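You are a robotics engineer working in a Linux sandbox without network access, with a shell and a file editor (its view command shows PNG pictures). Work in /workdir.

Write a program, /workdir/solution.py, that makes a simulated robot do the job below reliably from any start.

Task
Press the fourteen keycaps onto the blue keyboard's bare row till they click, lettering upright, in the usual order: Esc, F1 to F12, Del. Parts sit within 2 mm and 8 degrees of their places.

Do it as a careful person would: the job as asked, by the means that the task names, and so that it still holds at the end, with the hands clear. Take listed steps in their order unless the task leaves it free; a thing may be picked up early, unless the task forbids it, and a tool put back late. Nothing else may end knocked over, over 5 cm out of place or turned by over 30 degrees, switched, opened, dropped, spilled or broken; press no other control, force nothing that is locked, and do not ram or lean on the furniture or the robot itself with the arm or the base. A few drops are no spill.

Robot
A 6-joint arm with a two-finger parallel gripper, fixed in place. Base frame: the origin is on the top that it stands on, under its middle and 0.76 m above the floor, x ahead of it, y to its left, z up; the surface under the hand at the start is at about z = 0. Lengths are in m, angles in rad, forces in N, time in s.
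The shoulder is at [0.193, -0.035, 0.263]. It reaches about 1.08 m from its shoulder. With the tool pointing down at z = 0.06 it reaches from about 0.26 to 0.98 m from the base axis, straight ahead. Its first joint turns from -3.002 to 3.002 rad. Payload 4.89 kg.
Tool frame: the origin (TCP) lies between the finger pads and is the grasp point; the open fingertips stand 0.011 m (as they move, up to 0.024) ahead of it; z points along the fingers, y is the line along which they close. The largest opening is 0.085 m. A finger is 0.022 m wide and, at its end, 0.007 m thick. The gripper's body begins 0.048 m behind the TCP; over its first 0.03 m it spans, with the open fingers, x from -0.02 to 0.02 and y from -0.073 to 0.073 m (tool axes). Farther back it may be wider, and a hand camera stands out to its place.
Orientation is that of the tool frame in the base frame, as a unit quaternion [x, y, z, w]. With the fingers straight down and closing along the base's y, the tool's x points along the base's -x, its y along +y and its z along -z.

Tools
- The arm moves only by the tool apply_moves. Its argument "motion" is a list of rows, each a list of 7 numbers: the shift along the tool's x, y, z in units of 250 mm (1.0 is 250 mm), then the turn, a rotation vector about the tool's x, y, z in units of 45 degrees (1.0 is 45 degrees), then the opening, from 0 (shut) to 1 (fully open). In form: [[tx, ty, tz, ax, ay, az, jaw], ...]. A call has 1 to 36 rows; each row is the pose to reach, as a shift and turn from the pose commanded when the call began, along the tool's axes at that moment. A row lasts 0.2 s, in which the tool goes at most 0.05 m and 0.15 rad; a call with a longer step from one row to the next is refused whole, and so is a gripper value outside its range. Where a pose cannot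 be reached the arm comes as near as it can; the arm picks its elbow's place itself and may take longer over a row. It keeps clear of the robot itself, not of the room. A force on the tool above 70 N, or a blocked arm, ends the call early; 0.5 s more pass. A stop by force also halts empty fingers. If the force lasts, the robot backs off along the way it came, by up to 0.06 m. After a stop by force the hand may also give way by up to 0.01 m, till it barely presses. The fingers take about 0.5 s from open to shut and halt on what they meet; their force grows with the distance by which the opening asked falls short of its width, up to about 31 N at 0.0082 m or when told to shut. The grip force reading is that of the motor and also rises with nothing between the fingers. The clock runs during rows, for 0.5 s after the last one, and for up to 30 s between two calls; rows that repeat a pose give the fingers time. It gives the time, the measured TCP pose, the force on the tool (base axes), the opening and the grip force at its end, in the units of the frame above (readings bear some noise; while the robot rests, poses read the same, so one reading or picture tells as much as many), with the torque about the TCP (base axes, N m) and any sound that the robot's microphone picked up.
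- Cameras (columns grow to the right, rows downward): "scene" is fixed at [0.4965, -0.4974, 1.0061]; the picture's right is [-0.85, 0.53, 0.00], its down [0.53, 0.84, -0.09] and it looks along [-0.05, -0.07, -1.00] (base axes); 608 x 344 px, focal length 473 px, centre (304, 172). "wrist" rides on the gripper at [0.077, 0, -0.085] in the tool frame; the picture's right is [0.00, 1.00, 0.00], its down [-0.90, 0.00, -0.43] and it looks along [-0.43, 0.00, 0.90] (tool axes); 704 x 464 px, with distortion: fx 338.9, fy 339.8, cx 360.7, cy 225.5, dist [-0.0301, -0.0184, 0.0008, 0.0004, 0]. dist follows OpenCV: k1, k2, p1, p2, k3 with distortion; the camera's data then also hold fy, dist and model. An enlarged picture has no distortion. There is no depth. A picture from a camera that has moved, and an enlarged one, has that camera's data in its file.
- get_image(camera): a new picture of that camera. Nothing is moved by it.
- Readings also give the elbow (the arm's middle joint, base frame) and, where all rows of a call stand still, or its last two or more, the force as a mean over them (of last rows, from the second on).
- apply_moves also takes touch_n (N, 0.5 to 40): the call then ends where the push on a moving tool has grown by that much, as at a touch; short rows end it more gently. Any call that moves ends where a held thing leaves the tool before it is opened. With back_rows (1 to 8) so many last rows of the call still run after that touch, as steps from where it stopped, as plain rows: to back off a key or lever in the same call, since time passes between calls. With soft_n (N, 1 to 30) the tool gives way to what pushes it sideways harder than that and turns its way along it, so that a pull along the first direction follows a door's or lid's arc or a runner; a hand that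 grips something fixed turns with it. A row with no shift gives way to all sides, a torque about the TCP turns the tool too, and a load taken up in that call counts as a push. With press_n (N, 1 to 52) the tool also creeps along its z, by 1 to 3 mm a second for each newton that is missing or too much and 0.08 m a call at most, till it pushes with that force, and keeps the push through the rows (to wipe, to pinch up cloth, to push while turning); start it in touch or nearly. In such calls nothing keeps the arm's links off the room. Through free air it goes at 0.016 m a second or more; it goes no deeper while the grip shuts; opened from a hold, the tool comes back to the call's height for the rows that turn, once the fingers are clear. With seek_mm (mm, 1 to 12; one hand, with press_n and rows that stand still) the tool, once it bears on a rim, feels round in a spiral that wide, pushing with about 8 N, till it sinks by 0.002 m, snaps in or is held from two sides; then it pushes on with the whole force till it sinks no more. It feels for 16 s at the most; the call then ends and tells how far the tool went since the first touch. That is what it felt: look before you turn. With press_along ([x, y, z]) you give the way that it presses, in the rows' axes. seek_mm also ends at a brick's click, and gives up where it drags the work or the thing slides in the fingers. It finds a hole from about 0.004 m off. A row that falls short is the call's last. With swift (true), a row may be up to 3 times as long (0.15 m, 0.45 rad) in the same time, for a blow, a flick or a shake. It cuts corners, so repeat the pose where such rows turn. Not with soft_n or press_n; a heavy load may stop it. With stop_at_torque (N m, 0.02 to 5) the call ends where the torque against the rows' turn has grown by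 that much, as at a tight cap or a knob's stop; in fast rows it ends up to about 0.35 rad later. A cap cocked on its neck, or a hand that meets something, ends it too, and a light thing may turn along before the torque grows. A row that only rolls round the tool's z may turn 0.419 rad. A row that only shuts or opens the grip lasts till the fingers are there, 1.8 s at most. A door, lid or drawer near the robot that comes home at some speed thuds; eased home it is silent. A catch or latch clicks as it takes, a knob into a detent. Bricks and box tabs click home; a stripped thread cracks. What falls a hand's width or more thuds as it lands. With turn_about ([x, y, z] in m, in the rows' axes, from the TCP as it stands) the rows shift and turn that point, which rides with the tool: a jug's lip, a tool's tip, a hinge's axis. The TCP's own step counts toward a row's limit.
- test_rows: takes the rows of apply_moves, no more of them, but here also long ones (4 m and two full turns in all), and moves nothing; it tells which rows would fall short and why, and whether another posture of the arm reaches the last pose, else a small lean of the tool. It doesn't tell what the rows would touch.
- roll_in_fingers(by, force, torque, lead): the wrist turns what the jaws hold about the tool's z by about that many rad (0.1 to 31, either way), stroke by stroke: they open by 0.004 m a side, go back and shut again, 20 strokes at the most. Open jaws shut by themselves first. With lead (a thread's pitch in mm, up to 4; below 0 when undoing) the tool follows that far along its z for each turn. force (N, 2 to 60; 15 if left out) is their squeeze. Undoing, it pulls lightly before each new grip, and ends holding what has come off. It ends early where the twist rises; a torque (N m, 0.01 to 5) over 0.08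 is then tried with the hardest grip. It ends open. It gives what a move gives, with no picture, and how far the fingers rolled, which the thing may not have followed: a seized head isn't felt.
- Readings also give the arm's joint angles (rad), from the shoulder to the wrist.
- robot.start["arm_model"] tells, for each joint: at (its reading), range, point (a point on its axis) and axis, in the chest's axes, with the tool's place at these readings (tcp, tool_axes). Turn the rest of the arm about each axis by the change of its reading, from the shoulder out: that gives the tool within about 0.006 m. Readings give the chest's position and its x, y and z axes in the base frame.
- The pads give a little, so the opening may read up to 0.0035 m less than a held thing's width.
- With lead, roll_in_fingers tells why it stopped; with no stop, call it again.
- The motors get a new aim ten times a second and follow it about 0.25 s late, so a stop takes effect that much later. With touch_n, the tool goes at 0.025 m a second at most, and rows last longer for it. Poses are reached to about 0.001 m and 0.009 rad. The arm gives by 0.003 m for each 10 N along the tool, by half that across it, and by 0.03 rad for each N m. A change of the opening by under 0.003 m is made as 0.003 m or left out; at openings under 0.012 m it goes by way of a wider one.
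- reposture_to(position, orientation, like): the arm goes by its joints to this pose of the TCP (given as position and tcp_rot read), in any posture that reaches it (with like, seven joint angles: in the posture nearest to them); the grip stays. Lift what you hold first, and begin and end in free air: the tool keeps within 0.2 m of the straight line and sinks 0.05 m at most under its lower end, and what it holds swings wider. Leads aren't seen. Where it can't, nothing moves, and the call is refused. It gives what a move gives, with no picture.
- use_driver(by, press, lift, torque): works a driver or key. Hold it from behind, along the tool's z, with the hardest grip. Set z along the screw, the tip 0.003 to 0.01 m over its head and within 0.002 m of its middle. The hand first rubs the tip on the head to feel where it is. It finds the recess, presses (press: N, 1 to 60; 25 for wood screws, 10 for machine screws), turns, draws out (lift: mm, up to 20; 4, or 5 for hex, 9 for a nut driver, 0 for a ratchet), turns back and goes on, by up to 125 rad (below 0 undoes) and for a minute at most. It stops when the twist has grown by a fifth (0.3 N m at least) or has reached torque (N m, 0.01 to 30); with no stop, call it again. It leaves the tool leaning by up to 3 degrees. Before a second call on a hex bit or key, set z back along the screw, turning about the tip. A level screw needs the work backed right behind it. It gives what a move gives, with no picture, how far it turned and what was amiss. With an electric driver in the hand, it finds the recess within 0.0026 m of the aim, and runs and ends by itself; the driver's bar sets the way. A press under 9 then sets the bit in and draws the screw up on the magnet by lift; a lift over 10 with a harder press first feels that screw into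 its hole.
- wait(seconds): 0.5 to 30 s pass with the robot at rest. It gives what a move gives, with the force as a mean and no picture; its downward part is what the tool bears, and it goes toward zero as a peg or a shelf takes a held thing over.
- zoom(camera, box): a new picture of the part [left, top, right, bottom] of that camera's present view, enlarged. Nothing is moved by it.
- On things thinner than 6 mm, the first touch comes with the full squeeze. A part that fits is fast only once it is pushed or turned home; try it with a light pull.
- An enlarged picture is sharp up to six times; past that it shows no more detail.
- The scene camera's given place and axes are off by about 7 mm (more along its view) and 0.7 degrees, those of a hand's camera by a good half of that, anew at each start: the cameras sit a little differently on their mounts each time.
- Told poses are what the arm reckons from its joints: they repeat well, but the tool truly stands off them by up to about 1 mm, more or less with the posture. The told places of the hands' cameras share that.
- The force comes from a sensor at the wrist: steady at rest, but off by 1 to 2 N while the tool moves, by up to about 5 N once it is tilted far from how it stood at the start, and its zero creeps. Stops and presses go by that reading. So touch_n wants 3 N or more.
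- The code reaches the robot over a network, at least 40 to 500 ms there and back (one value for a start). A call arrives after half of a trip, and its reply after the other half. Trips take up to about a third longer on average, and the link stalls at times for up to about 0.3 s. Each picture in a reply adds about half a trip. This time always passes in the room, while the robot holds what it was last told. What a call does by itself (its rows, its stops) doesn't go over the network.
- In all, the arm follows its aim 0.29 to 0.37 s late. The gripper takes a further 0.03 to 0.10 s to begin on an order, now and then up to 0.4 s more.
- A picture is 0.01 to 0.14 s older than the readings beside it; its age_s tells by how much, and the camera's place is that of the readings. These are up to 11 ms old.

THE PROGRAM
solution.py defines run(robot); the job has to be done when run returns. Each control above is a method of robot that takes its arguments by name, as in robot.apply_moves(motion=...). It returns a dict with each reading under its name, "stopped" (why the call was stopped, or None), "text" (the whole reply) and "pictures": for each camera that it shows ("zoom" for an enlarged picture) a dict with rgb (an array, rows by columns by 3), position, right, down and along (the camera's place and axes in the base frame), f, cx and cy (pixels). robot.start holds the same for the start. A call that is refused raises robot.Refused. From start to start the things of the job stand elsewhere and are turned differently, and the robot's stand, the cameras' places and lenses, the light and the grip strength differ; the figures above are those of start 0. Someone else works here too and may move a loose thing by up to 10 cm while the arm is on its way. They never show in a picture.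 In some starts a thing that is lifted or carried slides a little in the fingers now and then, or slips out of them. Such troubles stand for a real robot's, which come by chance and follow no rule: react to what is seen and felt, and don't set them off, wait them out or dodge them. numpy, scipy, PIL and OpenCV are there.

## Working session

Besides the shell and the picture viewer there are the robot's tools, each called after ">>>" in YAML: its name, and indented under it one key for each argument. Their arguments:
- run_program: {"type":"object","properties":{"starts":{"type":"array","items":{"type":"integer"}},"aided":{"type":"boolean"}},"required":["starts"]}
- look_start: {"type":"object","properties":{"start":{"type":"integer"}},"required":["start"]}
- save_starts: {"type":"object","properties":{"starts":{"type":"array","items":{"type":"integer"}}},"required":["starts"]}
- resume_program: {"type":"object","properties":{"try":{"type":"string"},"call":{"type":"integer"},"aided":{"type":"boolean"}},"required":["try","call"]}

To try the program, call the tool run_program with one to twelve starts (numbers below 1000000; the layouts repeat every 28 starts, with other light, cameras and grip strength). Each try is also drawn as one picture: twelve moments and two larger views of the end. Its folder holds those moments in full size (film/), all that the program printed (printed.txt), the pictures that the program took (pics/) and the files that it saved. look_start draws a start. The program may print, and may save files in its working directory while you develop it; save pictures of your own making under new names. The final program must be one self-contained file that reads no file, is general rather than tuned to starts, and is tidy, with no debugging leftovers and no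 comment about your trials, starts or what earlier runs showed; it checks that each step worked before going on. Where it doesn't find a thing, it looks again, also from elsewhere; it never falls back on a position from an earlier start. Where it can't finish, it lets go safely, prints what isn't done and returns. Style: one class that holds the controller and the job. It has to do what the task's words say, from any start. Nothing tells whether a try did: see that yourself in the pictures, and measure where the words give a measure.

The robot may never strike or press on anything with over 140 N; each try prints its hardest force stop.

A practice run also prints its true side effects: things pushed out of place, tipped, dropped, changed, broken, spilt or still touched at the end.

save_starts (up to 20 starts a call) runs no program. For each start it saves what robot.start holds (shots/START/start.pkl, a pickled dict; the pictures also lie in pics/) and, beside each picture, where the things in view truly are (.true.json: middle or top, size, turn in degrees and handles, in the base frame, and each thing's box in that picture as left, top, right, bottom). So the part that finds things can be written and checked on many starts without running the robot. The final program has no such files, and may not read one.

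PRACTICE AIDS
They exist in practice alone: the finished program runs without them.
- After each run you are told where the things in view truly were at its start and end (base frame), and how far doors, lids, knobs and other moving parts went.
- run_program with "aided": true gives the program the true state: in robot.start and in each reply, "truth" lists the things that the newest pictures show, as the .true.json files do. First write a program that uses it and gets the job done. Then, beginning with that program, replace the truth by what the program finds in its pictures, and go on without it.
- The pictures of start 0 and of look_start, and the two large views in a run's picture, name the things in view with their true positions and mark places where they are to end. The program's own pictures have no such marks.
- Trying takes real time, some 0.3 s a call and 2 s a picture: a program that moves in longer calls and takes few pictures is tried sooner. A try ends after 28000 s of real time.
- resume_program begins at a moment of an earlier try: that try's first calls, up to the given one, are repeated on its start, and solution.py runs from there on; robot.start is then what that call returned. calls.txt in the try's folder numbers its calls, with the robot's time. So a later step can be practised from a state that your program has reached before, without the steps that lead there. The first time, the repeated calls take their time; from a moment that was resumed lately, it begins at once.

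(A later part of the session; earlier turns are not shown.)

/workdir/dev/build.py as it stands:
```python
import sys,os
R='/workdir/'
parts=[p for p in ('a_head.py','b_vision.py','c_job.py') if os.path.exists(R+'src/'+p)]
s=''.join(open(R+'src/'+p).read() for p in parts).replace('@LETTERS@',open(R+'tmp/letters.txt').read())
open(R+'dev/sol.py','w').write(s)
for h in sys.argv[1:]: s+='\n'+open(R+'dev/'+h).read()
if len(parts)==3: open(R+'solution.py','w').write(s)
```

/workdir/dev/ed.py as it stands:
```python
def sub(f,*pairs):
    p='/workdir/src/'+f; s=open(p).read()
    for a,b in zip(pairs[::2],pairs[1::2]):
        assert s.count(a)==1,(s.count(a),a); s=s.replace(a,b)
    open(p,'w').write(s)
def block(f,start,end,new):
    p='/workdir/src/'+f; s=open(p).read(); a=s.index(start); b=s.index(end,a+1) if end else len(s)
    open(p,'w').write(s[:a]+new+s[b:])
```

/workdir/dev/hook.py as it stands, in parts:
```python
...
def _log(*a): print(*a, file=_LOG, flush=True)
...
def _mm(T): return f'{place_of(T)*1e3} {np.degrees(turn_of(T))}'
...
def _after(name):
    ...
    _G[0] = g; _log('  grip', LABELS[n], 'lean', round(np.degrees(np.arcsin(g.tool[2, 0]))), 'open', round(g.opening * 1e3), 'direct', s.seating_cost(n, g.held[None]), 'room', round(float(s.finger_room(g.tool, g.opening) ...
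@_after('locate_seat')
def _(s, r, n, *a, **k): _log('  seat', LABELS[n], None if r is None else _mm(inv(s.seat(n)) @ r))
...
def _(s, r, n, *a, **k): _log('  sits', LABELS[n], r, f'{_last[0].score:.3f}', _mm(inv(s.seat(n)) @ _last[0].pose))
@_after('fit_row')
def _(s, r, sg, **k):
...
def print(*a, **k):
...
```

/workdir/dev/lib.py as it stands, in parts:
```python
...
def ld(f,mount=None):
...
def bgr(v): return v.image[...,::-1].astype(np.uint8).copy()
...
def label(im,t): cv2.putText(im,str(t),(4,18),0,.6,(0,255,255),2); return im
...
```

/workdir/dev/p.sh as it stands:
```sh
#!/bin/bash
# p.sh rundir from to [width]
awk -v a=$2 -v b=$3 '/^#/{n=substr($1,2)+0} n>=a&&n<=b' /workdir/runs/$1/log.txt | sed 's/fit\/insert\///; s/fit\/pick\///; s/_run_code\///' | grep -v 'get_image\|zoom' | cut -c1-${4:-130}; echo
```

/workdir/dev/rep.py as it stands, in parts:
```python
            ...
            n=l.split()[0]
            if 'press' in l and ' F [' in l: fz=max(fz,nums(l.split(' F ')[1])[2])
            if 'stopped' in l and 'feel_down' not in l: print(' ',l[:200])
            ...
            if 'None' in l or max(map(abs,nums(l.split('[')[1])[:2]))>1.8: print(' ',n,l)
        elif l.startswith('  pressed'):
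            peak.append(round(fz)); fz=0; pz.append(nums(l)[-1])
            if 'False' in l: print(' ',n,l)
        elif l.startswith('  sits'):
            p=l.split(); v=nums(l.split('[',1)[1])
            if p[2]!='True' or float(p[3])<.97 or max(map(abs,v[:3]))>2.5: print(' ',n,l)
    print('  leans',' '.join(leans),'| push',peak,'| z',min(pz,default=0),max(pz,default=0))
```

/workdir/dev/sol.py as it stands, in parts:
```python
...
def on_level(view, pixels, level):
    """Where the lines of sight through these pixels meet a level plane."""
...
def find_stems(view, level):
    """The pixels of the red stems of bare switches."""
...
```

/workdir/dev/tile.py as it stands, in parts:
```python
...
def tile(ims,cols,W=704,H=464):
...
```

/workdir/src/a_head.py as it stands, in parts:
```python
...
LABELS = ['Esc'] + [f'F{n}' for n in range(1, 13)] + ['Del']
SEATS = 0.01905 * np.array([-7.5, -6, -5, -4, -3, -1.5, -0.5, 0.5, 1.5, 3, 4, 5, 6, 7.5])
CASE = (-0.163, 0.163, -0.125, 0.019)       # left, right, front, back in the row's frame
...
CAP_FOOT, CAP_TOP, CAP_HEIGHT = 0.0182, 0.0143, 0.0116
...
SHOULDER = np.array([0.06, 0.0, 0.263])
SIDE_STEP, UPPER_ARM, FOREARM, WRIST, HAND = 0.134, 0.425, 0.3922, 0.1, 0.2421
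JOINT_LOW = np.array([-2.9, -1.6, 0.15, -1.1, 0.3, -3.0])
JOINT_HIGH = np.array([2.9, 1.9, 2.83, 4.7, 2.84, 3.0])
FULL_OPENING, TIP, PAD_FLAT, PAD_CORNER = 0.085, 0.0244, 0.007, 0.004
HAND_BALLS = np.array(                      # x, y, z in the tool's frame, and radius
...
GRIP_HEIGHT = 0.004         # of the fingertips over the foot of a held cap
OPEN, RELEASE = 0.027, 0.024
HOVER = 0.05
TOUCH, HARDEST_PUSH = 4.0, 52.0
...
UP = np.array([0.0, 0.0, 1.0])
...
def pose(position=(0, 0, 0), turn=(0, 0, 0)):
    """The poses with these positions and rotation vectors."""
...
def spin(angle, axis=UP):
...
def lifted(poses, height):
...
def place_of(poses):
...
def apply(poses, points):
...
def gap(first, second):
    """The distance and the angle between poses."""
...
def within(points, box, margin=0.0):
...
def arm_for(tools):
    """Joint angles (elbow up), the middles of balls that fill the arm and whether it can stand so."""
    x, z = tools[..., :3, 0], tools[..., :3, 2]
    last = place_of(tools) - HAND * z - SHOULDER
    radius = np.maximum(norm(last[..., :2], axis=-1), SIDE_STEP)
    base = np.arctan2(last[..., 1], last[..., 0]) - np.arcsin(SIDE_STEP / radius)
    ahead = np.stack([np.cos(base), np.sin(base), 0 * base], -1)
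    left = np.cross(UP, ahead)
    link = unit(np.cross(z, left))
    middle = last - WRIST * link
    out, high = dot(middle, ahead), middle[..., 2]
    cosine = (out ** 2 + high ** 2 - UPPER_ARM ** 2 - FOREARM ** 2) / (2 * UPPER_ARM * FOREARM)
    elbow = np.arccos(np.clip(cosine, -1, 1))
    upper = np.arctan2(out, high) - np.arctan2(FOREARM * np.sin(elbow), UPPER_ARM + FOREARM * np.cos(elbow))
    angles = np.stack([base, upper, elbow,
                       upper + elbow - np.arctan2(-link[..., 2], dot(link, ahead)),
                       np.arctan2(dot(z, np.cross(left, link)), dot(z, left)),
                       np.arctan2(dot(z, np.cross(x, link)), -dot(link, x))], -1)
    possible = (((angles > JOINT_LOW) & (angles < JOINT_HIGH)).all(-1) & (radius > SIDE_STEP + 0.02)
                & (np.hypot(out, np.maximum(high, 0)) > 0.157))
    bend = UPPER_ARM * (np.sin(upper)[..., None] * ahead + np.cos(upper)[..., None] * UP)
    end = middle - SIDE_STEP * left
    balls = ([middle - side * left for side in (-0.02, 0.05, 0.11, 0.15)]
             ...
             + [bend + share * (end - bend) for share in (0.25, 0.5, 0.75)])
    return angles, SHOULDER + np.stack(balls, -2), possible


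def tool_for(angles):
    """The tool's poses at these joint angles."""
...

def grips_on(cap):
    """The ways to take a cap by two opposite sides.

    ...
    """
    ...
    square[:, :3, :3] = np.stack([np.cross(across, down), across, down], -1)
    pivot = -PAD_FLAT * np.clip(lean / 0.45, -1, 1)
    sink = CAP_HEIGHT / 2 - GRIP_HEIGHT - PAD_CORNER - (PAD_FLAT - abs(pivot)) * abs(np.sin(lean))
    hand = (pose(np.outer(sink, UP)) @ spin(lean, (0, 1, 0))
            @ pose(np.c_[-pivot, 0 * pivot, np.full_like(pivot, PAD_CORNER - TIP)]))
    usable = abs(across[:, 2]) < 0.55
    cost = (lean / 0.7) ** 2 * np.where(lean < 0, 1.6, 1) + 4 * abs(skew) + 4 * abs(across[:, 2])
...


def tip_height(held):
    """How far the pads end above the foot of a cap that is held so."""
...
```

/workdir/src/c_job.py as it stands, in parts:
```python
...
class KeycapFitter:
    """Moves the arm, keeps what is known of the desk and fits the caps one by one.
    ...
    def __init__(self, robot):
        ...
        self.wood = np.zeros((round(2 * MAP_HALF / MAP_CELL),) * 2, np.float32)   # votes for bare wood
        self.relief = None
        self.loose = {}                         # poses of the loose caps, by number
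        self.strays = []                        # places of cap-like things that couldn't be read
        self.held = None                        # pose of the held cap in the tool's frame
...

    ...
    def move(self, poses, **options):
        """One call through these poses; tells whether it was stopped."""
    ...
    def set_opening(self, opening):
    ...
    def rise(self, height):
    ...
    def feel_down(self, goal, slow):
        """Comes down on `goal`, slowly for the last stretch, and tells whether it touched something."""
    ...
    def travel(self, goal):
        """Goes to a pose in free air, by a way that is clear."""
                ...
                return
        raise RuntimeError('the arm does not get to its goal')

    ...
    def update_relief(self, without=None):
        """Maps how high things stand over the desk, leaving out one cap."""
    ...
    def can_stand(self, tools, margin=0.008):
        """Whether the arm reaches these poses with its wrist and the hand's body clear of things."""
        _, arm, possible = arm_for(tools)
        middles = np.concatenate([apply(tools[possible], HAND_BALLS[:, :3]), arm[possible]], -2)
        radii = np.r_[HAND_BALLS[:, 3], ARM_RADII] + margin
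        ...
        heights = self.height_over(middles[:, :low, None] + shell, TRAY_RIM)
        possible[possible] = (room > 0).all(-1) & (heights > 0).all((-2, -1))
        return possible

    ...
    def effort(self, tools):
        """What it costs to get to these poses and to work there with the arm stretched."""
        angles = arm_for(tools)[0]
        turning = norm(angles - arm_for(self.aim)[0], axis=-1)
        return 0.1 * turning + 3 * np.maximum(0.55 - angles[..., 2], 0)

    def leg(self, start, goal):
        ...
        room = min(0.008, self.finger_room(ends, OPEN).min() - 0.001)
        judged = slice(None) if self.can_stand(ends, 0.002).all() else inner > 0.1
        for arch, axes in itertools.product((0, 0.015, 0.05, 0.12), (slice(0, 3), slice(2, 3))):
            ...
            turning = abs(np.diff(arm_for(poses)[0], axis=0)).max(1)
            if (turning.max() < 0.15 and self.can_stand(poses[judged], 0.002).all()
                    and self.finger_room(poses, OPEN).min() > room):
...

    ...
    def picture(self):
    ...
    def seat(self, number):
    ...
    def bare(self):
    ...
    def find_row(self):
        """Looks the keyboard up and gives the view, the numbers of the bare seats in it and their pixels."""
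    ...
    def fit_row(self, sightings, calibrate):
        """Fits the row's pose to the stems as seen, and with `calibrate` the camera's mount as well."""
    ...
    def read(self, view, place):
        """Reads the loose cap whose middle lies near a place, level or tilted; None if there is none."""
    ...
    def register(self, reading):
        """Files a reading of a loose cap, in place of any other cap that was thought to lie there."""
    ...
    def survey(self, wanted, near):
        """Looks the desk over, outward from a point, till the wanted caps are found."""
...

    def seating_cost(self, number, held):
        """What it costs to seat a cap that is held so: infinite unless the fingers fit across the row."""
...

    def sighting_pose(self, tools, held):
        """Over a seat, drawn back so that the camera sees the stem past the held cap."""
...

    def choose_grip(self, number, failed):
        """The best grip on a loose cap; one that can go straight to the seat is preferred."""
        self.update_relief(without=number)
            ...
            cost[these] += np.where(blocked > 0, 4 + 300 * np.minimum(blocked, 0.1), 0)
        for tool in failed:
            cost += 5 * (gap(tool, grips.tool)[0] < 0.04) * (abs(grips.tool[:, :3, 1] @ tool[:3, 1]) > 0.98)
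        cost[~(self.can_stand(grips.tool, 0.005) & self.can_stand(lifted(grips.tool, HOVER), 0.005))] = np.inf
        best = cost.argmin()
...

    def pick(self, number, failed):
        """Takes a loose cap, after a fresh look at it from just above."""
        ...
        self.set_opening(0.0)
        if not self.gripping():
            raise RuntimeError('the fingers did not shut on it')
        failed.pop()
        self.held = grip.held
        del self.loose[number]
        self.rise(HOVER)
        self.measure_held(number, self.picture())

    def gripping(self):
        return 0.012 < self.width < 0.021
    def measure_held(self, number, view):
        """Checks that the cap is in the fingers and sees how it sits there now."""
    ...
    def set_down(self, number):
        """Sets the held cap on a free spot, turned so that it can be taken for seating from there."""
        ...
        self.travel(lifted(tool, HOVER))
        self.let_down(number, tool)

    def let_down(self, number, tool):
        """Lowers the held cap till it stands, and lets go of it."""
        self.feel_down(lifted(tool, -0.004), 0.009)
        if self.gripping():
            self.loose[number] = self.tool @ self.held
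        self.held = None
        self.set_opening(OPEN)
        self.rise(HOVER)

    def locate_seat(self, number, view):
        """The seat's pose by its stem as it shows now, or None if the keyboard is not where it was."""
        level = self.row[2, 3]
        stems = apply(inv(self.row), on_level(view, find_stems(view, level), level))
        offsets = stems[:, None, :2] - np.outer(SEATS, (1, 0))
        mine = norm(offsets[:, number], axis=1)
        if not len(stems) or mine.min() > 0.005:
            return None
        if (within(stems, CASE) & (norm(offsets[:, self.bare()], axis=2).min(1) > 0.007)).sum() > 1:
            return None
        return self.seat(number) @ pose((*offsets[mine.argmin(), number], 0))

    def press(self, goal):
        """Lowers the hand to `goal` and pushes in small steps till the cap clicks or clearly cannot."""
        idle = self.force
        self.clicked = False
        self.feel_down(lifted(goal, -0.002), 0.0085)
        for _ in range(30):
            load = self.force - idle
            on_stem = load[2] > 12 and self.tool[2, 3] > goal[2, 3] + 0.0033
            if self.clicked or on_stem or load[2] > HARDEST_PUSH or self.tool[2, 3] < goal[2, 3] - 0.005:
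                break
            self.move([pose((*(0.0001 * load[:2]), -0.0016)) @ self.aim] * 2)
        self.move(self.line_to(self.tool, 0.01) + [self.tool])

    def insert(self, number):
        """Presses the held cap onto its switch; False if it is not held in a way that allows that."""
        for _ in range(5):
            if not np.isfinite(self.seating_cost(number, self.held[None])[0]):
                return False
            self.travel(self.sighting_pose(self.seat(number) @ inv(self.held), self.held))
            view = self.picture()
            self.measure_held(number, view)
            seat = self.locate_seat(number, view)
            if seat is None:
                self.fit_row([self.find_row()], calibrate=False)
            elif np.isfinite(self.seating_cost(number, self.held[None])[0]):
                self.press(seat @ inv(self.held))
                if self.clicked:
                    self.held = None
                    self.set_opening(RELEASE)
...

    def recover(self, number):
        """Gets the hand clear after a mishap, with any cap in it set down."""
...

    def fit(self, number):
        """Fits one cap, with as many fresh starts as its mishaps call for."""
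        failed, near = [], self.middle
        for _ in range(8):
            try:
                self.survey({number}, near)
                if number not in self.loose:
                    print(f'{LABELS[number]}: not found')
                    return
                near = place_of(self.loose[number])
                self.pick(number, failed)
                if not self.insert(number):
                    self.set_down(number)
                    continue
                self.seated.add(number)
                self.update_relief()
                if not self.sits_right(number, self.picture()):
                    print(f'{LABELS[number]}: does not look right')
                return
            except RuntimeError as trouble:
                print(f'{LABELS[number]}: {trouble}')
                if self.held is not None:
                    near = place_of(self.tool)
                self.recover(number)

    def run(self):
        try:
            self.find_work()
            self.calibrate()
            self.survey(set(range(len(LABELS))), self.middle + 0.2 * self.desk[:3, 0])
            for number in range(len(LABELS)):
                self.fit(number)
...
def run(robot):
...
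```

View /workdir/tmp/a.png

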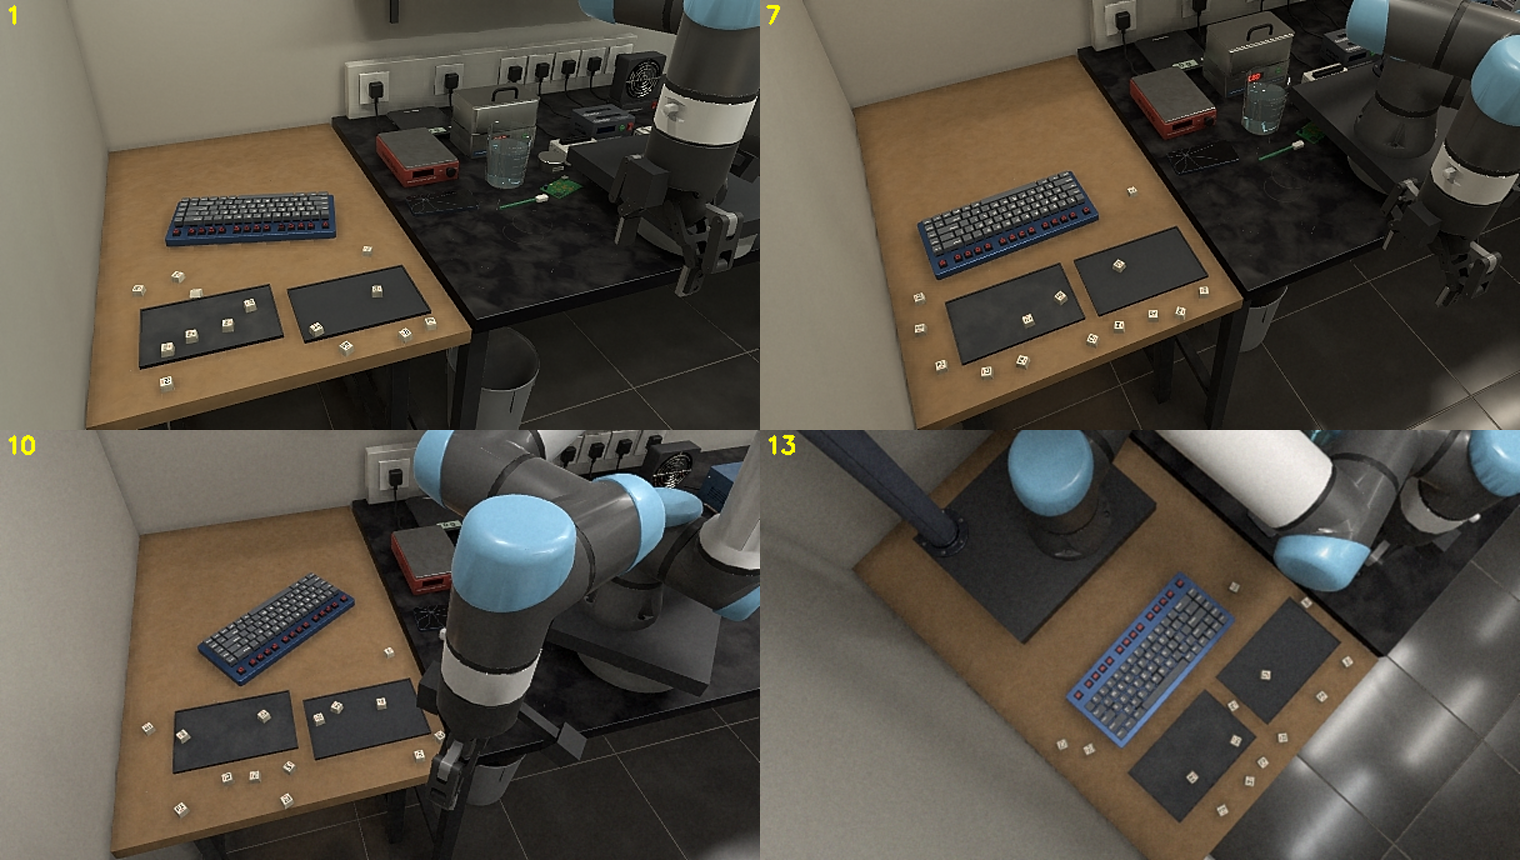

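```bash
cd /workdir/dev; cat > e1.py <<'E'
from ed import *
sub('a_head.py','''JOINT_LOW = np.array([-2.9, -1.6, 0.15, -1.1, 0.3, -3.0])
JOINT_HIGH = np.array([2.9, 1.9, 2.83, 4.7, 2.84, 3.0])
''','''JOINT_LOW = np.array([-2.9, -0.75, -1.0, -1.1, 0.3, -3.0])
JOINT_HIGH = np.array([2.9, 1.9, 4.0, 4.7, 2.84, 3.0])
LEAST_SPAN, MOST_SPAN = 0.152, 0.815        # from the shoulder to the wrist
STAND = np.array([                          # middles and half sizes of its plate, its mast and the arm's foot
    [(0, -0.041, 0.05), (0.143, 0.173, 0.06)], [(-0.09, -0.17, 0.5), (0.025, 0.025, 0.5)],
    [(0.06, 0, 0.2), (0.06, 0.06, 0.12)]])
''','''    """Joint angles (elbow up), the middles of balls that fill the arm and whether it can stand so."""''',
'''    """Joint angles (elbow up), the middles of balls that fill the arm and its leeway to its limits (m)."""''',
'''    possible = (((angles > JOINT_LOW) & (angles < JOINT_HIGH)).all(-1) & (radius > SIDE_STEP + 0.02)
                & (np.hypot(out, np.maximum(high, 0)) > 0.157))
''','''    leeway = np.min([0.1 * np.minimum(angles - JOINT_LOW, JOINT_HIGH - angles).min(-1), radius - SIDE_STEP - 0.02,
                     np.hypot(out, np.maximum(high, 0)) - LEAST_SPAN, MOST_SPAN - np.hypot(out, high)], 0)
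''','''    return angles, SHOULDER + np.stack(balls, -2), possible
''','''    return angles, SHOULDER + np.stack(balls, -2), leeway


def strain(tools):
    """What it costs to work so near to the arm's limits."""
    return 1.3 * (1 - np.sqrt(np.clip(arm_for(tools)[2] / 0.03, 0, 1)))
''','''def grips_on(cap):''','''def leaning(lean, pivot):
    """Poses in which the pads' ends just touch a face (z into it), their point `pivot` over its middle."""
    height = PAD_CORNER + (PAD_FLAT - abs(pivot)) * abs(np.sin(lean))
    return (pose(np.outer(-height, UP)) @ spin(lean, (0, 1, 0))
            @ pose(np.c_[-pivot, 0 * pivot, np.full_like(pivot, PAD_CORNER - TIP)]))


def pushes_on(cap):
    """The poses in which the shut fingers bear on the middle of a cap's top, and how awkward each is."""
    turn, lean = np.array(list(itertools.product(
        np.arange(16) * np.pi / 8, np.radians([0, -15, 15, -25, 25, -35, 35, 45, 55])))).T
    top = cap @ pose(UP * CAP_HEIGHT) @ spin(turn) @ spin(np.pi, (0, 1, 0))
    return top @ leaning(lean, -PAD_FLAT * np.sign(lean)), 0.2 * (lean != 0) + (lean / 0.7) ** 2


def grips_on(cap):''','''    pivot = -PAD_FLAT * np.clip(lean / 0.45, -1, 1)
    sink = CAP_HEIGHT / 2 - GRIP_HEIGHT - PAD_CORNER - (PAD_FLAT - abs(pivot)) * abs(np.sin(lean))
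    hand = (pose(np.outer(sink, UP)) @ spin(lean, (0, 1, 0))
            @ pose(np.c_[-pivot, 0 * pivot, np.full_like(pivot, PAD_CORNER - TIP)]))
''','''    hand = pose(UP * (CAP_HEIGHT / 2 - GRIP_HEIGHT)) @ leaning(lean, -PAD_FLAT * np.clip(lean / 0.45, -1, 1))
''')
sub('c_job.py','''        self.relief = None
''','''        self.relief = None
        self.barred = []                        # joint angles that the arm would not take
''','''        raise RuntimeError('the arm does not get to its goal')''','''        self.barred.append(arm_for(goal)[0])
        raise RuntimeError('the arm does not get to its goal')''',
'''        _, arm, possible = arm_for(tools)
''','''        angles, arm, leeway = arm_for(tools)
        possible = leeway > min(margin, 0.005)
        for barred in self.barred:
            possible &= norm(angles - barred, axis=-1) > 0.2
''','''        possible[possible] = (room > 0).all(-1) & (heights > 0).all((-2, -1))
''','''        stand = norm(np.maximum(abs(middles[:, :, None] - STAND[:, 0]) - STAND[:, 1], 0), axis=-1)
        stand[:, low:, 2] = np.inf
        own = stand.min(-1) - radii + margin
        possible[possible] = (room > 0).all(-1) & (own > 0).all(-1) & (heights > 0).all((-2, -1))
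''','''        """What it costs to get to these poses and to work there with the arm stretched."""
        angles = arm_for(tools)[0]
        turning = norm(angles - arm_for(self.aim)[0], axis=-1)
        return 0.1 * turning + 3 * np.maximum(0.55 - angles[..., 2], 0)
''','''        """What it costs to get to these poses and to work there."""
        return 0.1 * norm(arm_for(tools)[0] - arm_for(self.aim)[0], axis=-1) + strain(tools)
''',"self.can_stand(ends, 0.002)","self.can_stand(ends, 0)","self.can_stand(poses[judged], 0.002)","self.can_stand(poses[judged], 0)")
block('c_job.py','    def seating_cost','    def sighting_pose','''    def seating_cost(self, number, held, margin=0.005):
        """What it costs to seat a cap that is held so: infinite unless the fingers fit across the row."""
        tools = self.seat(number) @ inv(held)
        fits = (abs(held[..., 1, 1]) > 0.97) & (abs(tip_height(held) - GRIP_HEIGHT - 0.0008) < 0.0035)
        fits &= abs(inv(held)[..., 0, 3] + TIP * held[..., 2, 0]) < 0.011
        for poses in (tools, self.sighting_pose(tools, held)):
            fits[fits] = self.can_stand(poses[fits], margin)
        return np.where(fits, strain(tools), np.inf)

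''')
sub('c_job.py','''    def choose_grip(self, number, failed):
        """The best grip on a loose cap; one that can go straight to the seat is preferred."""''','''    def choose_grip(self, number, tried):
        """The best grip on a loose cap: rather one that can go straight to the seat, and a new one."""''',
'''        for tool in failed:
            cost += 5 * (gap(tool, grips.tool)[0] < 0.04) * (abs(grips.tool[:, :3, 1] @ tool[:3, 1]) > 0.98)
''','''        for grip in tried:
            same_line = (gap(grip.tool, grips.tool)[0] < 0.04) & (abs(grips.tool[:, :3, 1] @ grip.tool[:3, 1]) > 0.98)
            cost += 1.5 * same_line + 1.0 * (gap(grip.held, grips.held)[1] < 0.04)
''')
block('c_job.py','    def pick','    def gripping','''    def look_again(self, number):
        """Renews the pose of a loose cap that lies just under the hand."""
        middle = apply(self.loose.pop(number), [UP * CAP_HEIGHT / 2])[0]
        reading = self.read(self.picture(), middle)
        if reading:
            self.register(reading)
        if number not in self.loose:
            raise RuntimeError('it does not lie where it was thought to')

    def pick(self, number, tried):
        """Takes a loose cap, after a fresh look at it from just above."""
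        grip = self.choose_grip(number, tried)
        for _ in range(3):
            self.opening = grip.opening
            self.travel(lifted(grip.tool, HOVER))
            self.look_again(number)
            grip = self.choose_grip(number, tried)
            distance, angle = gap(self.aim, lifted(grip.tool, HOVER))
            if distance < 0.015 and angle < 0.3:
                break
        tried.append(grip)
        self.opening = grip.opening
        if self.feel_down(grip.tool, 0.007) and self.tool[2, 3] > grip.tool[2, 3] + 0.004:
            raise RuntimeError('the fingers met something on the way down')
        self.set_opening(0.0)
        if not self.gripping():
            raise RuntimeError('the fingers did not shut on it')
        self.held = grip.held
        del self.loose[number]
        self.rise(HOVER)
        self.measure_held(number, self.picture())

''')
block('c_job.py','    def locate_seat','    def recover','''    def locate_seat(self, number, view):
        """Shifts the row onto a seat's stem as it shows now; False if the keyboard is not where it was."""
        level = self.row[2, 3]
        stems = apply(inv(self.row), on_level(view, find_stems(view, level), level))
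        offsets = stems[:, None, :2] - np.outer(SEATS, (1, 0))
        mine = norm(offsets[:, number], axis=1)
        astray = within(stems, CASE) & (norm(offsets[:, self.bare()], axis=2).min(1) > 0.007)
        if not len(stems) or mine.min() > 0.005 or astray.sum() > 1:
            return False
        self.row = self.row @ pose((*offsets[mine.argmin(), number], 0))
        return True

    def set_on_switch(self, number):
        """Sets the held cap lightly on its switch; False if it is not held in a way that allows that."""
        for _ in range(5):
            if np.isinf(self.seating_cost(number, self.held[None], 0.0005)[0]):
                return False
            self.travel(self.sighting_pose(self.seat(number) @ inv(self.held), self.held))
            view = self.picture()
            self.measure_held(number, view)
            if not self.locate_seat(number, view):
                self.fit_row([self.find_row()], calibrate=False)
            elif np.isfinite(self.seating_cost(number, self.held[None], 0)[0]):
                goal = self.seat(number) @ inv(self.held)
                self.clicked = False
                self.feel_down(lifted(goal, -0.003), 0.0095)
                if self.clicked or self.tool[2, 3] < goal[2, 3] + 0.004:
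                    self.let_go(number, RELEASE, 0.03)
                    return True
                self.rise(0.03)
        raise RuntimeError('it does not go onto its switch')

    def on_switch(self, number):
        """Whether a cap that was just looked at lies on its own switch, lettering upright."""
        distance, angle = gap(self.seat(number), self.loose[number])
        return distance < 0.006 and angle < 0.2

    def press(self, number):
        """Pushes on a cap with the shut fingers, in small steps, till it clicks or clearly cannot."""
        tools, cost = pushes_on(self.seat(number))
        fine = self.can_stand(tools, 0.004) & self.can_stand(lifted(tools, 0.02), 0.004)
        if not fine.any():
            raise RuntimeError('its seat is out of reach')
        goal = tools[fine][np.argmin((cost + 2 * self.effort(tools))[fine])]
        self.travel(lifted(goal, 0.02))
        self.set_opening(0.0)
        idle, step = self.force, 0.001
        self.feel_down(lifted(goal, -0.002), 0.008)
        for _ in range(30):
            load = self.force - idle
            off_stem = load[2] > 15 and self.tool[2, 3] > goal[2, 3] + 0.0035
            if self.clicked or off_stem or load[2] > HARDEST_PUSH or self.tool[2, 3] < goal[2, 3] - 0.005:
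                break
            self.move([pose((*(0.0001 * load[:2]), -step)) @ self.aim] * 2)
            step = np.clip(step * 5 / max(self.force[2] - idle[2] - load[2], 2.5), 0.001, 0.003)
        self.rise(0.025)
        if not self.clicked:
            raise RuntimeError('it does not click')

''')
sub('c_job.py','''        self.feel_down(lifted(tool, -0.004), 0.009)
        if self.gripping():
            self.loose[number] = self.tool @ self.held
        self.held = None
        self.set_opening(OPEN)
        self.rise(HOVER)
''','''        if not self.gripping():
            raise RuntimeError('it slipped out of the fingers')
        self.loose[number], self.held = self.tool @ self.held, None
        self.set_opening(opening)
        self.rise(height)
''','''        self.let_down(number, tool)

    def let_down(self, number, tool):
        """Lowers the held cap till it stands, and lets go of it."""
''','''        self.feel_down(lifted(tool, -0.004), 0.009)
        self.let_go(number, OPEN, HOVER)

    def let_go(self, number, opening, height):
''')
block('c_job.py','    def fit(self','    def run(self','''    def fit(self, number):
        """Fits one cap, with as many fresh starts as its mishaps call for."""
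        tried, near = [], self.middle
        for _ in range(8):
            try:
                self.survey({number}, near)
                if number not in self.loose:
                    print(f'{LABELS[number]}: not found')
                    return
                near = place_of(self.loose[number])
                self.pick(number, tried)
                if not self.set_on_switch(number):
                    self.set_down(number)
                    continue
                near = place_of(self.seat(number))
                self.look_again(number)
                if not self.on_switch(number):
                    raise RuntimeError('it did not stay on its switch')
                if not self.clicked:
                    self.press(number)
                self.seated.add(number)
                del self.loose[number]
                self.update_relief()
                return
            except RuntimeError as trouble:
                print(f'{LABELS[number]}: {trouble}')
                if self.held is not None:
                    near = place_of(self.tool)
                self.recover(number)

''')
s=open('hook.py').read()
a=s.index("@_after('locate_seat')"); b=s.index("@_after('fit_row')")
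s=s[:a]+'''_ls = KeycapFitter.locate_seat
def _locate(s, n, view):
    old = s.row; r = _ls(s, n, view); _log('  seat', LABELS[n], _mm(inv(old) @ s.row) if r else None); return r
KeycapFitter.locate_seat = _locate
@_after('feel_down')
def _(s, r, goal, *a, **k): _log('  touch', _tb.extract_stack()[-3].name, r, s.clicked, (place_of(s.tool) - place_of(goal)) * 1e3, 'lean', round(np.degrees(np.arccos(-goal[2, 2].clip(-1, 1)))))
@_after('on_switch')
def _(s, r, n, *a, **k): _log('  sits', LABELS[n], r, f'{_last[0].score:.3f}', _mm(inv(s.seat(n)) @ s.loose[n]))
'''+s[b:]
open('hook.py','w').write(s)
s=open('rep.py').read()
a=s.index("        elif l.startswith('  pressed')"); b=s.index("        elif l.startswith('  sits')")
s=s[:a]+'''        elif l.startswith('  touch set_on'): pz.append(round(nums(l.split('[')[1])[2]-3,1)); snaps+='True True' in l
        elif l.startswith('  touch press'): tz.append(round(nums(l.split('[')[1])[2]-2,1)); pl.append(int(nums(l)[-1])); peak.append(0)
'''+s[b:]
s=s.replace("pz=[]","pz=[]; tz=[]; pl=[]; snaps=0").replace("if 'press' in l and ' F [' in l: fz=max(fz,nums(l.split(' F ')[1])[2])","if '/press ' in l and ' F [' in l and peak: peak[-1]=max(peak[-1],round(nums(l.split(' F ')[1])[2]))")
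s=s.replace("'| z',min(pz,default=0),max(pz,default=0))","'| set z',min(pz,default=0),max(pz,default=0),'early',snaps,'| top z',min(tz,default=0),max(tz,default=0),'leans',max(pl,default=0))").replace("max(map(abs,v[:3]))>2.5: print(' ',n,l)","max(map(abs,v[:3]))>3: print(' ',n,l)")
open('rep.py','w').write(s)
E
python3 e1.py; python3 build.py hook.py; cat > t11.py <<'E'
from lib import *
import re
D=pickle.load(open('/workdir/runs/018_start4/self.pkl','rb'))
ok=np.load('/workdir/tmp/self.npz')['ok']; H=pose((.45,0,.15),(0,np.pi,0))
bad=np.array([Q[int(re.search(r'\(row (\d+)',t)[1])-1] for Q,t in D if 'body' in t]); bad=bad[gap(H,tool_for(bad))[1]<2.7]
j=KeycapFitter.__new__(KeycapFitter); j.desk=np.eye(4); j.bounds=np.array([-2,2,-2,2.]); j.level=-1; j.wood=np.zeros((1400,1400)); j.relief=j.wood; j.barred=[]
for m in (0,0.005):
    b=j.can_stand(tool_for(bad),m); print(m,b.sum(),len(bad),(~j.can_stand(tool_for(ok),m)).mean())
print(np.c_[bad,tool_for(bad)[:,:3,3]*1e3][b][:20])
S=[pickle.load(open(f'/workdir/shots/{s}/start.pkl','rb')) for s in range(40)]
Q=np.array([np.delete(d['joint angles'],2) for d in S]); print(Q.min(0),Q.max(0),j.can_stand(tool_for(Q),0).all())
E
python3 t11.py
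```

```text
0 52 306 0.02346335104782914
0.005 50 306 0.04712724355760554
[[   0.15    0.3     2.5     1.9     1.59   -1.73  170.92  148.02   71.06]
 [  -1.63   -0.02    2.59    1.92    1.66   -1.87  165.76 -143.43  104.7 ]
 [  -1.58    0.1     2.72    2.22    1.55   -0.92  196.67 -112.28   57.4 ]
 [  -1.73    0.37    2.3     1.88    1.58   -2.    153.07 -247.2    69.3 ]
 [  -1.17    0.19    2.47    2.06    1.99   -1.95  177.84 -186.81   93.43]
 [  -1.69   -0.13    2.7     2.35    1.58   -0.85  165.1  -220.01   98.56]
 [  -1.67    0.23    2.47    2.14    1.67   -1.05  148.43 -233.25   66.26]
 [  -1.88    0.33    2.66    2.58    1.19   -1.78  211.82 -257.28   31.  ]
 [  -1.45   -0.26    2.69    2.07    1.74   -2.24  170.25 -145.57  118.65]
 [  -1.68   -0.27    2.75    2.36    1.56    0.    174.25 -209.52  109.48]
 [   0.16   -0.56    2.74    2.06    1.67   -0.22  204.66  136.07  145.5 ]
 [  -1.41    0.08    2.51    2.06    1.79    1.26  173.21 -191.14   97.81]
 [  -1.49   -0.01    2.57    2.19    1.73   -2.09  172.23 -207.36  101.06]
 [  -1.43    0.14    2.62    2.52    1.76    0.98  181.31 -228.93   63.41]
 [   0.62    0.94    2.7     4.03    2.13    1.28  322.93  195.65   16.41]
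 [   0.93   -0.02    2.64    2.15    2.01    0.75  140.44  161.04  106.44]
 [  -1.37    0.2     2.61    2.52    1.85   -2.05  173.8  -225.11   57.33]
 [  -1.89    0.21    2.48    2.23    1.38    0.53  156.67 -287.99   67.8 ]
 [   0.55    0.11    2.57    2.06    1.88    1.33  174.43  140.25   88.82]
 [  -1.21    0.21    2.42    2.03    2.06   -0.8   164.63 -218.63  103.01]]
[-1.91 -0.33  1.66  1.86  1.57 -1.91] [1.29 0.29 2.35 2.14 1.57 1.29] True
```

```bash
cd /workdir/dev; cat > e1.py <<'E'
from ed import *
sub('a_head.py','(0.143, 0.173, 0.06)','(0.155, 0.18, 0.06)')
sub('c_job.py','''        fits &= abs(inv(held)[..., 0, 3] + TIP * held[..., 2, 0]) < 0.011
''','')
E
python3 e1.py; python3 build.py hook.py
```

```text
(no output)
```

>>> run_program:
  starts: [4,12]
  aided: true

```text
start 4: the program ran to its end; ended at 886 s after 591 calls; force stops 0; side effects: none; picture: runs/019_start4/film.png
truly, at the start (base frame, m): blue keyboard middle [0.347, -0.023, 0.017], turned 90.0 degrees; keycap middle [0.484, 0.024, 0.01], turned -156.0 degrees; keycap middle [0.532, 0.024, 0.01], turned 174.0 degrees; keycap middle [0.536, -0.078, 0.01], turned 7.0 degrees; keycap middle [0.607, -0.156, 0.006], turned 101.0 degrees; keycap middle [0.602, 0.164, 0.006], turned -105.0 degrees; keycap middle [0.414, 0.191, 0.006], turned 65.0 degrees; keycap middle [0.612, -0.261, 0.006], turned 57.0 degrees; keycap middle [0.248, -0.216, 0.006], turned 16.0 degrees; keycap middle [0.523, 0.07, 0.01], turned -37.0 degrees; keycap middle [0.635, 0.016, 0.006], turned 53.0 degrees; keycap middle [0.561, -0.303, 0.006], turned -37.0 degrees; keycap middle [0.62, -0.075, 0.006], turned -49.0 degrees; keycap middle [0.422, -0.215, 0.006], turned 154.0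 degrees; keycap middle [0.479, -0.063, 0.01], turned -150.0 degrees; drying tray middle [0.508, -0.152, 0.004], turned 90.0 degrees
truly, at the end (base frame, m): blue keyboard middle [0.347, -0.023, 0.017], turned 90.0 degrees; keycap middle [0.293, -0.166, 0.03], turned 89.0 degrees; keycap middle [0.293, -0.137, 0.03], turned 90.0 degrees; keycap middle [0.293, -0.118, 0.03], turned 90.0 degrees; keycap middle [0.293, -0.099, 0.03], turned 90.0 degrees; keycap middle [0.293, -0.08, 0.03], turned 90.0 degrees; keycap middle [0.293, -0.052, 0.03], turned 91.0 degrees; keycap middle [0.293, -0.033, 0.03], turned 90.0 degrees; keycap middle [0.293, -0.014, 0.03], turned 90.0 degrees; keycap middle [0.293, 0.005, 0.03], turned 87.0 degrees; keycap middle [0.293, 0.034, 0.03], turned 90.0 degrees; keycap middle [0.293, 0.053, 0.03], turned 90.0 degrees; keycap middle [0.293, 0.072, 0.03], turned 91.0 degrees; keycap middle [0.293, 0.091, 0.03], turned 90.0 degrees; keycap middle [0.293, 0.12, 0.03], turned 91.0 degrees; cracked phone middle [0.312, 0.325, 0.024], turned 174.0 degrees
F5: it does not click
F5: it does not click
F5: it does not click
F10: it does not click
All fourteen caps clicked into place.
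calls 591 time 885.6 cpu 19

start 12: the program ran to its end; ended at 841 s after 487 calls; force stops 0; side effects: none; picture: runs/019_start12/film.png
truly, at the start (base frame, m): blue keyboard middle [0.873, -0.254, -0.003], turned 161.0 degrees; keycap middle [0.796, -0.004, -0.01], turned -74.0 degrees; keycap middle [1.051, -0.014, -0.01], turned -83.0 degrees; keycap middle [0.644, 0.073, -0.014], turned -149.0 degrees; keycap middle [1.09, 0.007, -0.01], turned 144.0 degrees; keycap middle [0.682, -0.041, -0.01], turned -52.0 degrees; keycap middle [0.731, 0.114, -0.014], turned -29.0 degrees; keycap middle [0.994, -0.041, -0.01], turned -32.0 degrees; keycap middle [1.034, 0.098, -0.014], turned 135.0 degrees; keycap middle [0.753, -0.015, -0.01], turned -27.0 degrees; keycap middle [0.882, 0.107, -0.014], turned -89.0 degrees; keycap middle [0.937, 0.111, -0.014], turned -90.0 degrees; keycap middle [0.727, -0.061, -0.01], turned 178.0 degrees; keycap middle [0.952, -0.038, -0.01], turned 67.0 degrees; keycap middle [0.725, 0.073, -0.014], turned -22.0 degrees; warming plate middle [0.46, -0.37, 0.025], turned 180.0 degrees
truly, at the end (base frame, m): blue keyboard middle [0.874, -0.254, -0.003], turned 161.0 degrees; keycap middle [0.991, -0.351, 0.01], turned 161.0 degrees; keycap middle [0.964, -0.342, 0.01], turned 161.0 degrees; keycap middle [0.946, -0.336, 0.01], turned 161.0 degrees; keycap middle [0.928, -0.33, 0.01], turned 161.0 degrees; keycap middle [0.91, -0.324, 0.01], turned 162.0 degrees; keycap middle [0.883, -0.315, 0.01], turned 161.0 degrees; keycap middle [0.865, -0.309, 0.01], turned 161.0 degrees; keycap middle [0.847, -0.302, 0.01], turned 162.0 degrees; keycap middle [0.829, -0.296, 0.01], turned 161.0 degrees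; keycap middle [0.802, -0.287, 0.01], turned 161.0 degrees; keycap middle [0.784, -0.281, 0.01], turned 161.0 degrees; keycap middle [0.766, -0.275, 0.01], turned 161.0 degrees; keycap middle [0.748, -0.269, 0.01], turned 161.0 degrees; keycap middle [0.721, -0.26, 0.01], turned 161.0 degrees; drying tray middle [0.753, -0.033, -0.016], turned 177.0 degrees
F3: it did not stay on its switch
F7: it cannot be read in the fingers
All fourteen caps clicked into place.
calls 487 time 841.2 cpu 19
```

```bash
cd /workdir; python3 dev/rep.py 19 | cut -c1-260
```

```text
== 019_start12
  #41   row [14, 14, 13, 11, 10] mount [-2.11 -0.92 -2.81] [-0.31 -0.46  0.18] level -21.1 ERR [ 0.46  1.22 -1.09] [ 0.   0.  -0.1]
    survey [0, 1, 2, 3, 4, 5, 6, 7, 8, 9, 10, 11, 12, 13] strays 1 tones [ -0.    0.6 122.7] bounds [ -722.73   157.27 -1146.02  -576.88] [ -718.12   161.88 -1132.02  -570.98]
  #142   held F3 0.877 vs plan [-7.08 -1.03  0.01] [ 0.18  0.98 -4.92] tip 4.1 ERR [10.44 -3.62 -4.21] [0.01 1.4  0.12] tilt 1
  #145   held F3 0.905 vs plan [-5.73 -0.72  0.1 ] [ 0.43  0.72 -4.74] tip 4.0 ERR [ 8.86 -1.88 -3.48] [ 0.12  0.05 -0.02] tilt 1
  #150   sits F3 False 0.995 [6.31 0.58 0.87] [-0.59 16.03 -0.21]
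  #150 !! F3: it did not stay on its switch
  #278 !! F7: it cannot be read in the fingers
  #399   sits F10 True 0.987 [ 1.14 -0.13  3.43] [-0.   -0.01  0.69]
  #487 !! All fourteen caps clicked into place.
  #487 !! calls 487 time 841.2 cpu 19
  leans -25 -25* -20 -15 -40s -25 -5 0 10 -30 0 5 0 0 5 0 5 | push [15, 21, 26, 21, 26, 24, 18, 22, 23, 27, 19, 24, 25, 15] | set z 0.0 5.1 early 0 | top z 0.7 2.0 leans 25
== 019_start4
  #45   row [14, 14, 14, 10, 14] mount [ 0.97 -1.89  1.95] [-0.02 -0.1  -0.2 ] level -0.3 ERR [-0.15  0.92 -0.31] [0.   0.   0.52]
    survey [0, 1, 2, 3, 4, 5, 6, 7, 8, 9, 10, 11, 12, 13] strays 0 tones [ -0.09   0.53 103.27] bounds [-228.47  651.53 -347.76  225.66] [-234.58  645.42 -350.83  217.45]
  #225 !! F5: it does not click
  #257 !! F5: it does not click
  #301 !! F5: it does not click
  #311   held F5 0.996 vs plan [ 0.05 -0.18  0.56] [ 0.11  0.27 -6.07] tip 3.4 ERR [ 0.24  0.07 -0.63] [0.18 0.04 0.36] tilt 2
  #314   held F5 0.998 vs plan [ 0.26 -0.25  0.87] [ 0.12  0.29 -6.02] tip 3.1 ERR [-0.43  0.56 -0.71] [ 0.2  -0.06  0.65] tilt 2
  #447   held F10 0.997 vs plan [ 8.31 -0.61  0.26] [-0.   -0.7  -5.64] tip 3.8 ERR [-0.23 -0.66 -0.89] [-0.16 -0.5   0.77] tilt 1
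  #452   held F10 0.997 vs plan [ 8.12 -1.05  0.16] [-0.02 -0.91 -5.74] tip 4.0 ERR [ 0.58 -0.04 -0.42] [-0.   -0.3   0.79] tilt 0
  #472 !! F10: it does not click
  #482   held F10 0.850 vs plan [-0.01 -0.01 -1.78] [ 0.02 -1.73  5.43] tip 5.8 ERR [ 0.51  0.44 -1.49] [ 0.04 -1.58 -0.11] tilt 0
  #485   held F10 0.861 vs plan [-0.05 -0.04 -0.97] [ 0.1  -2.94  5.15] tip 5.0 ERR [-0.15  0.27 -0.4 ] [-0.2  -1.14  0.57] tilt 1
  #512   held F11 0.917 vs plan [ 0.02  0.2  -1.02] [-0.01 -1.96  0.2 ] tip 5.0 ERR [ 0.27  0.14 -1.59] [-0.22 -1.88 -0.24] tilt 1
  #566   held Del 0.989 vs plan [ 3.83 -0.55 -0.22] [-0.38  0.04 -0.46] tip 4.2 ERR [0.11 2.74 1.41] [-0.37  0.09  0.52] tilt 2
  #571   held Del 0.989 vs plan [ 3.83 -0.53 -0.39] [-0.46 -0.3  -0.25] tip 4.4 ERR [1.05 2.56 0.96] [-0.36 -0.68  0.72] tilt 1
  #576   held Del 0.984 vs plan [ 3.15 -0.71 -0.46] [-0.37 -0.67 -0.3 ] tip 4.5 ERR [0.87 2.29 0.47] [ 0.06 -0.29  0.28] tilt 0
  #591 !! All fourteen caps clicked into place.
  #591 !! calls 591 time 885.6 cpu 19
  leans 10 20 20 15 20 20 30 35 25*s 25 40s 55 50 40 40 50s 35 30 25 -20 | push [47, 22, 39, 28, 23, 54, 54, 54, 53, 17, 25, 34, 31, 57, 20, 26, 16, 26] | set z -0.8 5.5 early 0 | top z 1.6 2.3 leans 25
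```

```bash
cd /workdir; dev/p.sh 019_start4 203 225 120 | sed 's/fit\/press//' ; grep -A0 'touch\|sits' runs/019_start4/log.txt | grep -v 'touch pick' | cut -c1-100 | awk '{printf "%s%s", $0, (NR%3?" | ":"\n")}' | sed 's/  */ /g; s/touch //g; s/set_on_switch/set/g' | cut -c1-250; cd dev; python3 - <<'E'
from lib import *
ims=[]
for s,cs in (('019_start12',(142,145,277,278)),('019_start4',(482,485,512,566))):
    for c in cs:
        fs=glob.glob(f'/workdir/runs/{s}/v{c:04d}_*')
        ims.append(label(bgr(ld(fs[0])),c))
cv2.imwrite('/workdir/tmp/a.png',tile(ims,4,400,312))
E
```

```text
  held F5 0.997 vs plan [ 0.88 -0.19  0.55] [ 0.   -0.7   0.24] tip 3.5 ERR [0.57 0.38 0.06] [-0.05 -0.51  0.37] tilt 0
#204 t302 fit/set_on_switch/travel 12 [292.6 -69.4  80.2] F [0.2, 0.5, 0.0] w 0.0168 21.4  
  held F5 0.996 vs plan [ 1.11 -0.37  0.87] [ 0.   -1.33 -0.  ] tip 3.2 ERR [0.03 0.48 0.84] [-0.19 -0.58  0.45] tilt 1
  seat F5 [-0.18 -0.22  0.  ] [0. 0. 0.]
#207 t305 fit/set_on_switch/feel_down 10 [292.8 -55.5  54.6] F [0.0, 0.9, 1.1] w 0.0168 20.2  stopped in row 8: the forc
  touch set_on_switch True False [0.15 0.48 5.21] lean 29
#208 t307 set_on_switch/let_go/set_opening 3 [292.5 -56.7  54.6] F [-0.32, 0.55, -0.06] w 0.0239 0.2  
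#209 t308 set_on_switch/let_go/rise 4 [292.3 -57.2  84.1] F [-0.1, 0.7, -0.5] w 0.0239 0.0  
  read [293.18 -50.85  32.  ] F5 0.999 [293.31 -51.53  25.25] [ 0.   -0.   90.43] ERR [0.31 0.47 0.25] [ 0.   -0.    0.4
  sits F5 True 0.999 [-0.16 -0.32  1.26] [ 0.   -0.   -0.08]
#212 t312 /travel 14 [291.1 -50.9  80.8] F [-0.1, -0.7, 0.0] w 0.0237 0.2  
#213 t314 /set_opening 3 [292.2 -51.1  80.9] F [-0.1, -0.69, -0.16] w 0.0 16.9  
#214 t316 /feel_down 9 [292.4 -51.3  62.9] F [-0.2, -0.3, 0.9] w 0.0 11.0  stopped in row 8: the force on the t
  touch press True False [ 0.79 -0.48  3.8 ] lean 15
#215 t318  2 [292.  -51.4  62.7] F [0.8, -0.1, 3.2] w 0.0 10.9  
#216 t319  2 [292.8 -51.4  62. ] F [0.2, 1.3, 9.5] w 0.0 10.8  
#217 t320  2 [293.  -51.6  61.5] F [0.6, 1.5, 13.1] w 0.0 10.8  
#218 t321  2 [293.5 -51.6  61.4] F [0.0, 2.7, 18.3] w 0.0 11.1  
#219 t322  2 [293.9 -51.3  61.2] F [-1.3, 0.6, 23.4] w 0.0 11.3  
#220 t323  2 [293.8 -51.3  61.1] F [-1.3, 1.2, 33.1] w 0.0 11.0  
#221 t325  2 [293.8 -51.3  61. ] F [-1.7, 1.9, 37.5] w 0.0 10.7  
#222 t326  2 [293.9 -51.3  61. ] F [-2.1, 1.8, 39.8] w 0.0 11.8  
#223 t327  2 [294.  -51.3  60.9] F [-3.3, 3.2, 50.6] w 0.0 10.8  
#224 t328  2 [293.8 -51.3  60.9] F [-2.6, 3.6, 54.4] w 0.0 11.0  
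#225 t330 /rise 4 [293.  -51.9  85.9] F [0.0, -0.4, 0.1] w 0.0 16.7  
!! F5: it does not click

-- | set True False [-0.13 -0.03 4.58] lean 8 | --
 sits Esc True 0.997 [-0.31 -0.03 0.94] [-0. 0. -0.55] | -- | press True False [0.45 0.25 3.8 ] lean 15
-- | -- | set True False [ 0.06 -0.21 3.94] lean 20
-- | sits F1 True 0.999 [-0.4 -0.11 0.64] [-0. 0. 0.05] | --
 press True False [0.22 0.14 3.7 ] lean 15 | -- | --
 set True False [ 0.15 -0.33 3.73] lean 20 | -- | sits F2 True 0.999 [-0.33 -0.3 0.69] [-0. 0. -0.06]
-- | press True False [-0.03 -0.47 3.7 ] lean 15 | --
-- | set_down True True [ 0.02 -0.4 4.64] lean 12 | --
-- | set True False [ 0.34 -0.47 3.54] lean 21 | --
 sits F3 True 0.998 [-0.79 -0.19 0.34] [-0. 0. 0.26] | -- | press True False [ 0.2 -0.18 3.7 ] lean 15
-- | -- | set True False [ 0.22 -0.16 3.47] lean 20
-- | sits F4 True 0.998 [-0.73 -0.35 -0.29] [-0. 0. 0.09] | --
 press True False [0.24 0.03 3.7 ] lean 15 | -- | --
 set True False [0.15 0.48 5.21] lean 29 | -- | sits F5 True 0.999 [-0.16 -0.32 1.26] [ 0. -0. -0.08]
-- | press True False [ 0.79 -0.48 3.8 ] lean 15 | --
-- | set True False [ 0.03 -0.42 4.7 ] lean 34 | --
 sits F5 True 0.999 [-0.25 0.07 1.35] [ 0. -0. 0.17] | -- | press True False [ 0.43 -0.16 3.6 ] lean 15
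-- | -- | set_down True False [0.38 0.41 4.12] lean 24
-- | -- | set True False [-0.05 0.04 4.38] lean 24
-- | sits F5 True 0.999 [-0.43 0.19 1.36] [ 0. 0. -0.15] | --
 press True False [ 0.48 -0.29 3.8 ] lean 15 | -- | --
 set True False [ 0.01 -0.38 4.2 ] lean 40 | -- | sits F5 True 0.999 [-0.38 -0.12 1.29] [0. 0. 1.33]
-- | press True False [0.2 0.13 3.9 ] lean 15 | --
-- | set True False [ 0.43 -0.62 2.19] lean 53 | --
 sits F6 True 0.998 [0.14 0.09 0.59] [ 0. 0. -0.41] | -- | press True False [0.22 0.21 4.27] lean 25
-- | -- | set True False [ 0.11 -0.44 2.44] lean 49
-- | sits F7 True 0.999 [ 0.5 -0.27 0.95] [ 0. -0. -0.44] | --
 press True False [0.34 0.2 4.17] lean 25 | -- | --
 set True False [-0.15 0.22 4.77] lean 41 | -- | sits F8 True 0.999 [-0.14 -0.06 1.29] [ 0. 0. -3.16]
-- | press True False [ 0.65 -0.78 4.27] lean 25 | --
-- | set True False [ 0.19 -0.03 3.17] lean 39 | --
 sits F9 True 0.998 [0.2 0.17 1.1 ] [ 0. 0. -0.58] | -- | press True False [ 0.7 -0.01 4.17] lean 25
-- | -- | set True False [-0.21 -0.21 4.39] lean 49
-- | sits F10 True 0.998 [-0.25 -0.31 1.14] [-0. 0. -1.37] | --
 press True False [ 0.51 -0.62 3.7 ] lean 15 | -- | --
 set True False [0.21 0.34 3.46] lean 38 | -- | sits F10 True 0.998 [0.23 0.35 1.07] [ 0. 0. -0.15]
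-- | press True False [-0.19 0.05 4.17] lean 25 | --
-- | set True False [-0.26 0.12 3.38] lean 32 | --
 sits F11 True 0.998 [-0. 0.28 1.06] [ 0. -0. 0.91] | -- | press True False [ 0.28 -0.65 3.7 ] lean 15
-- | -- | set True False [-0.07 0.21 4.41] lean 25
-- | sits F12 True 0.998 [0.24 0.17 1.21] [ 0. -0. -0.11] | --
 press True False [ 0.45 -0.47 3.7 ] lean 15 | -- | --
 set True False [0.25 0.43 8.53] lean 20 | -- | set True False [-0.32 0.15 8.15] lean 20
-- | set True False [0.54 1.01 5.67] lean 21 | --
 sits Del True 0.994 [ 1.1 -0.06 2.39] [ 0. -0.02 1.15] | -- | press True False [ 0.19 -0.25 3.7 ] lean 15
```

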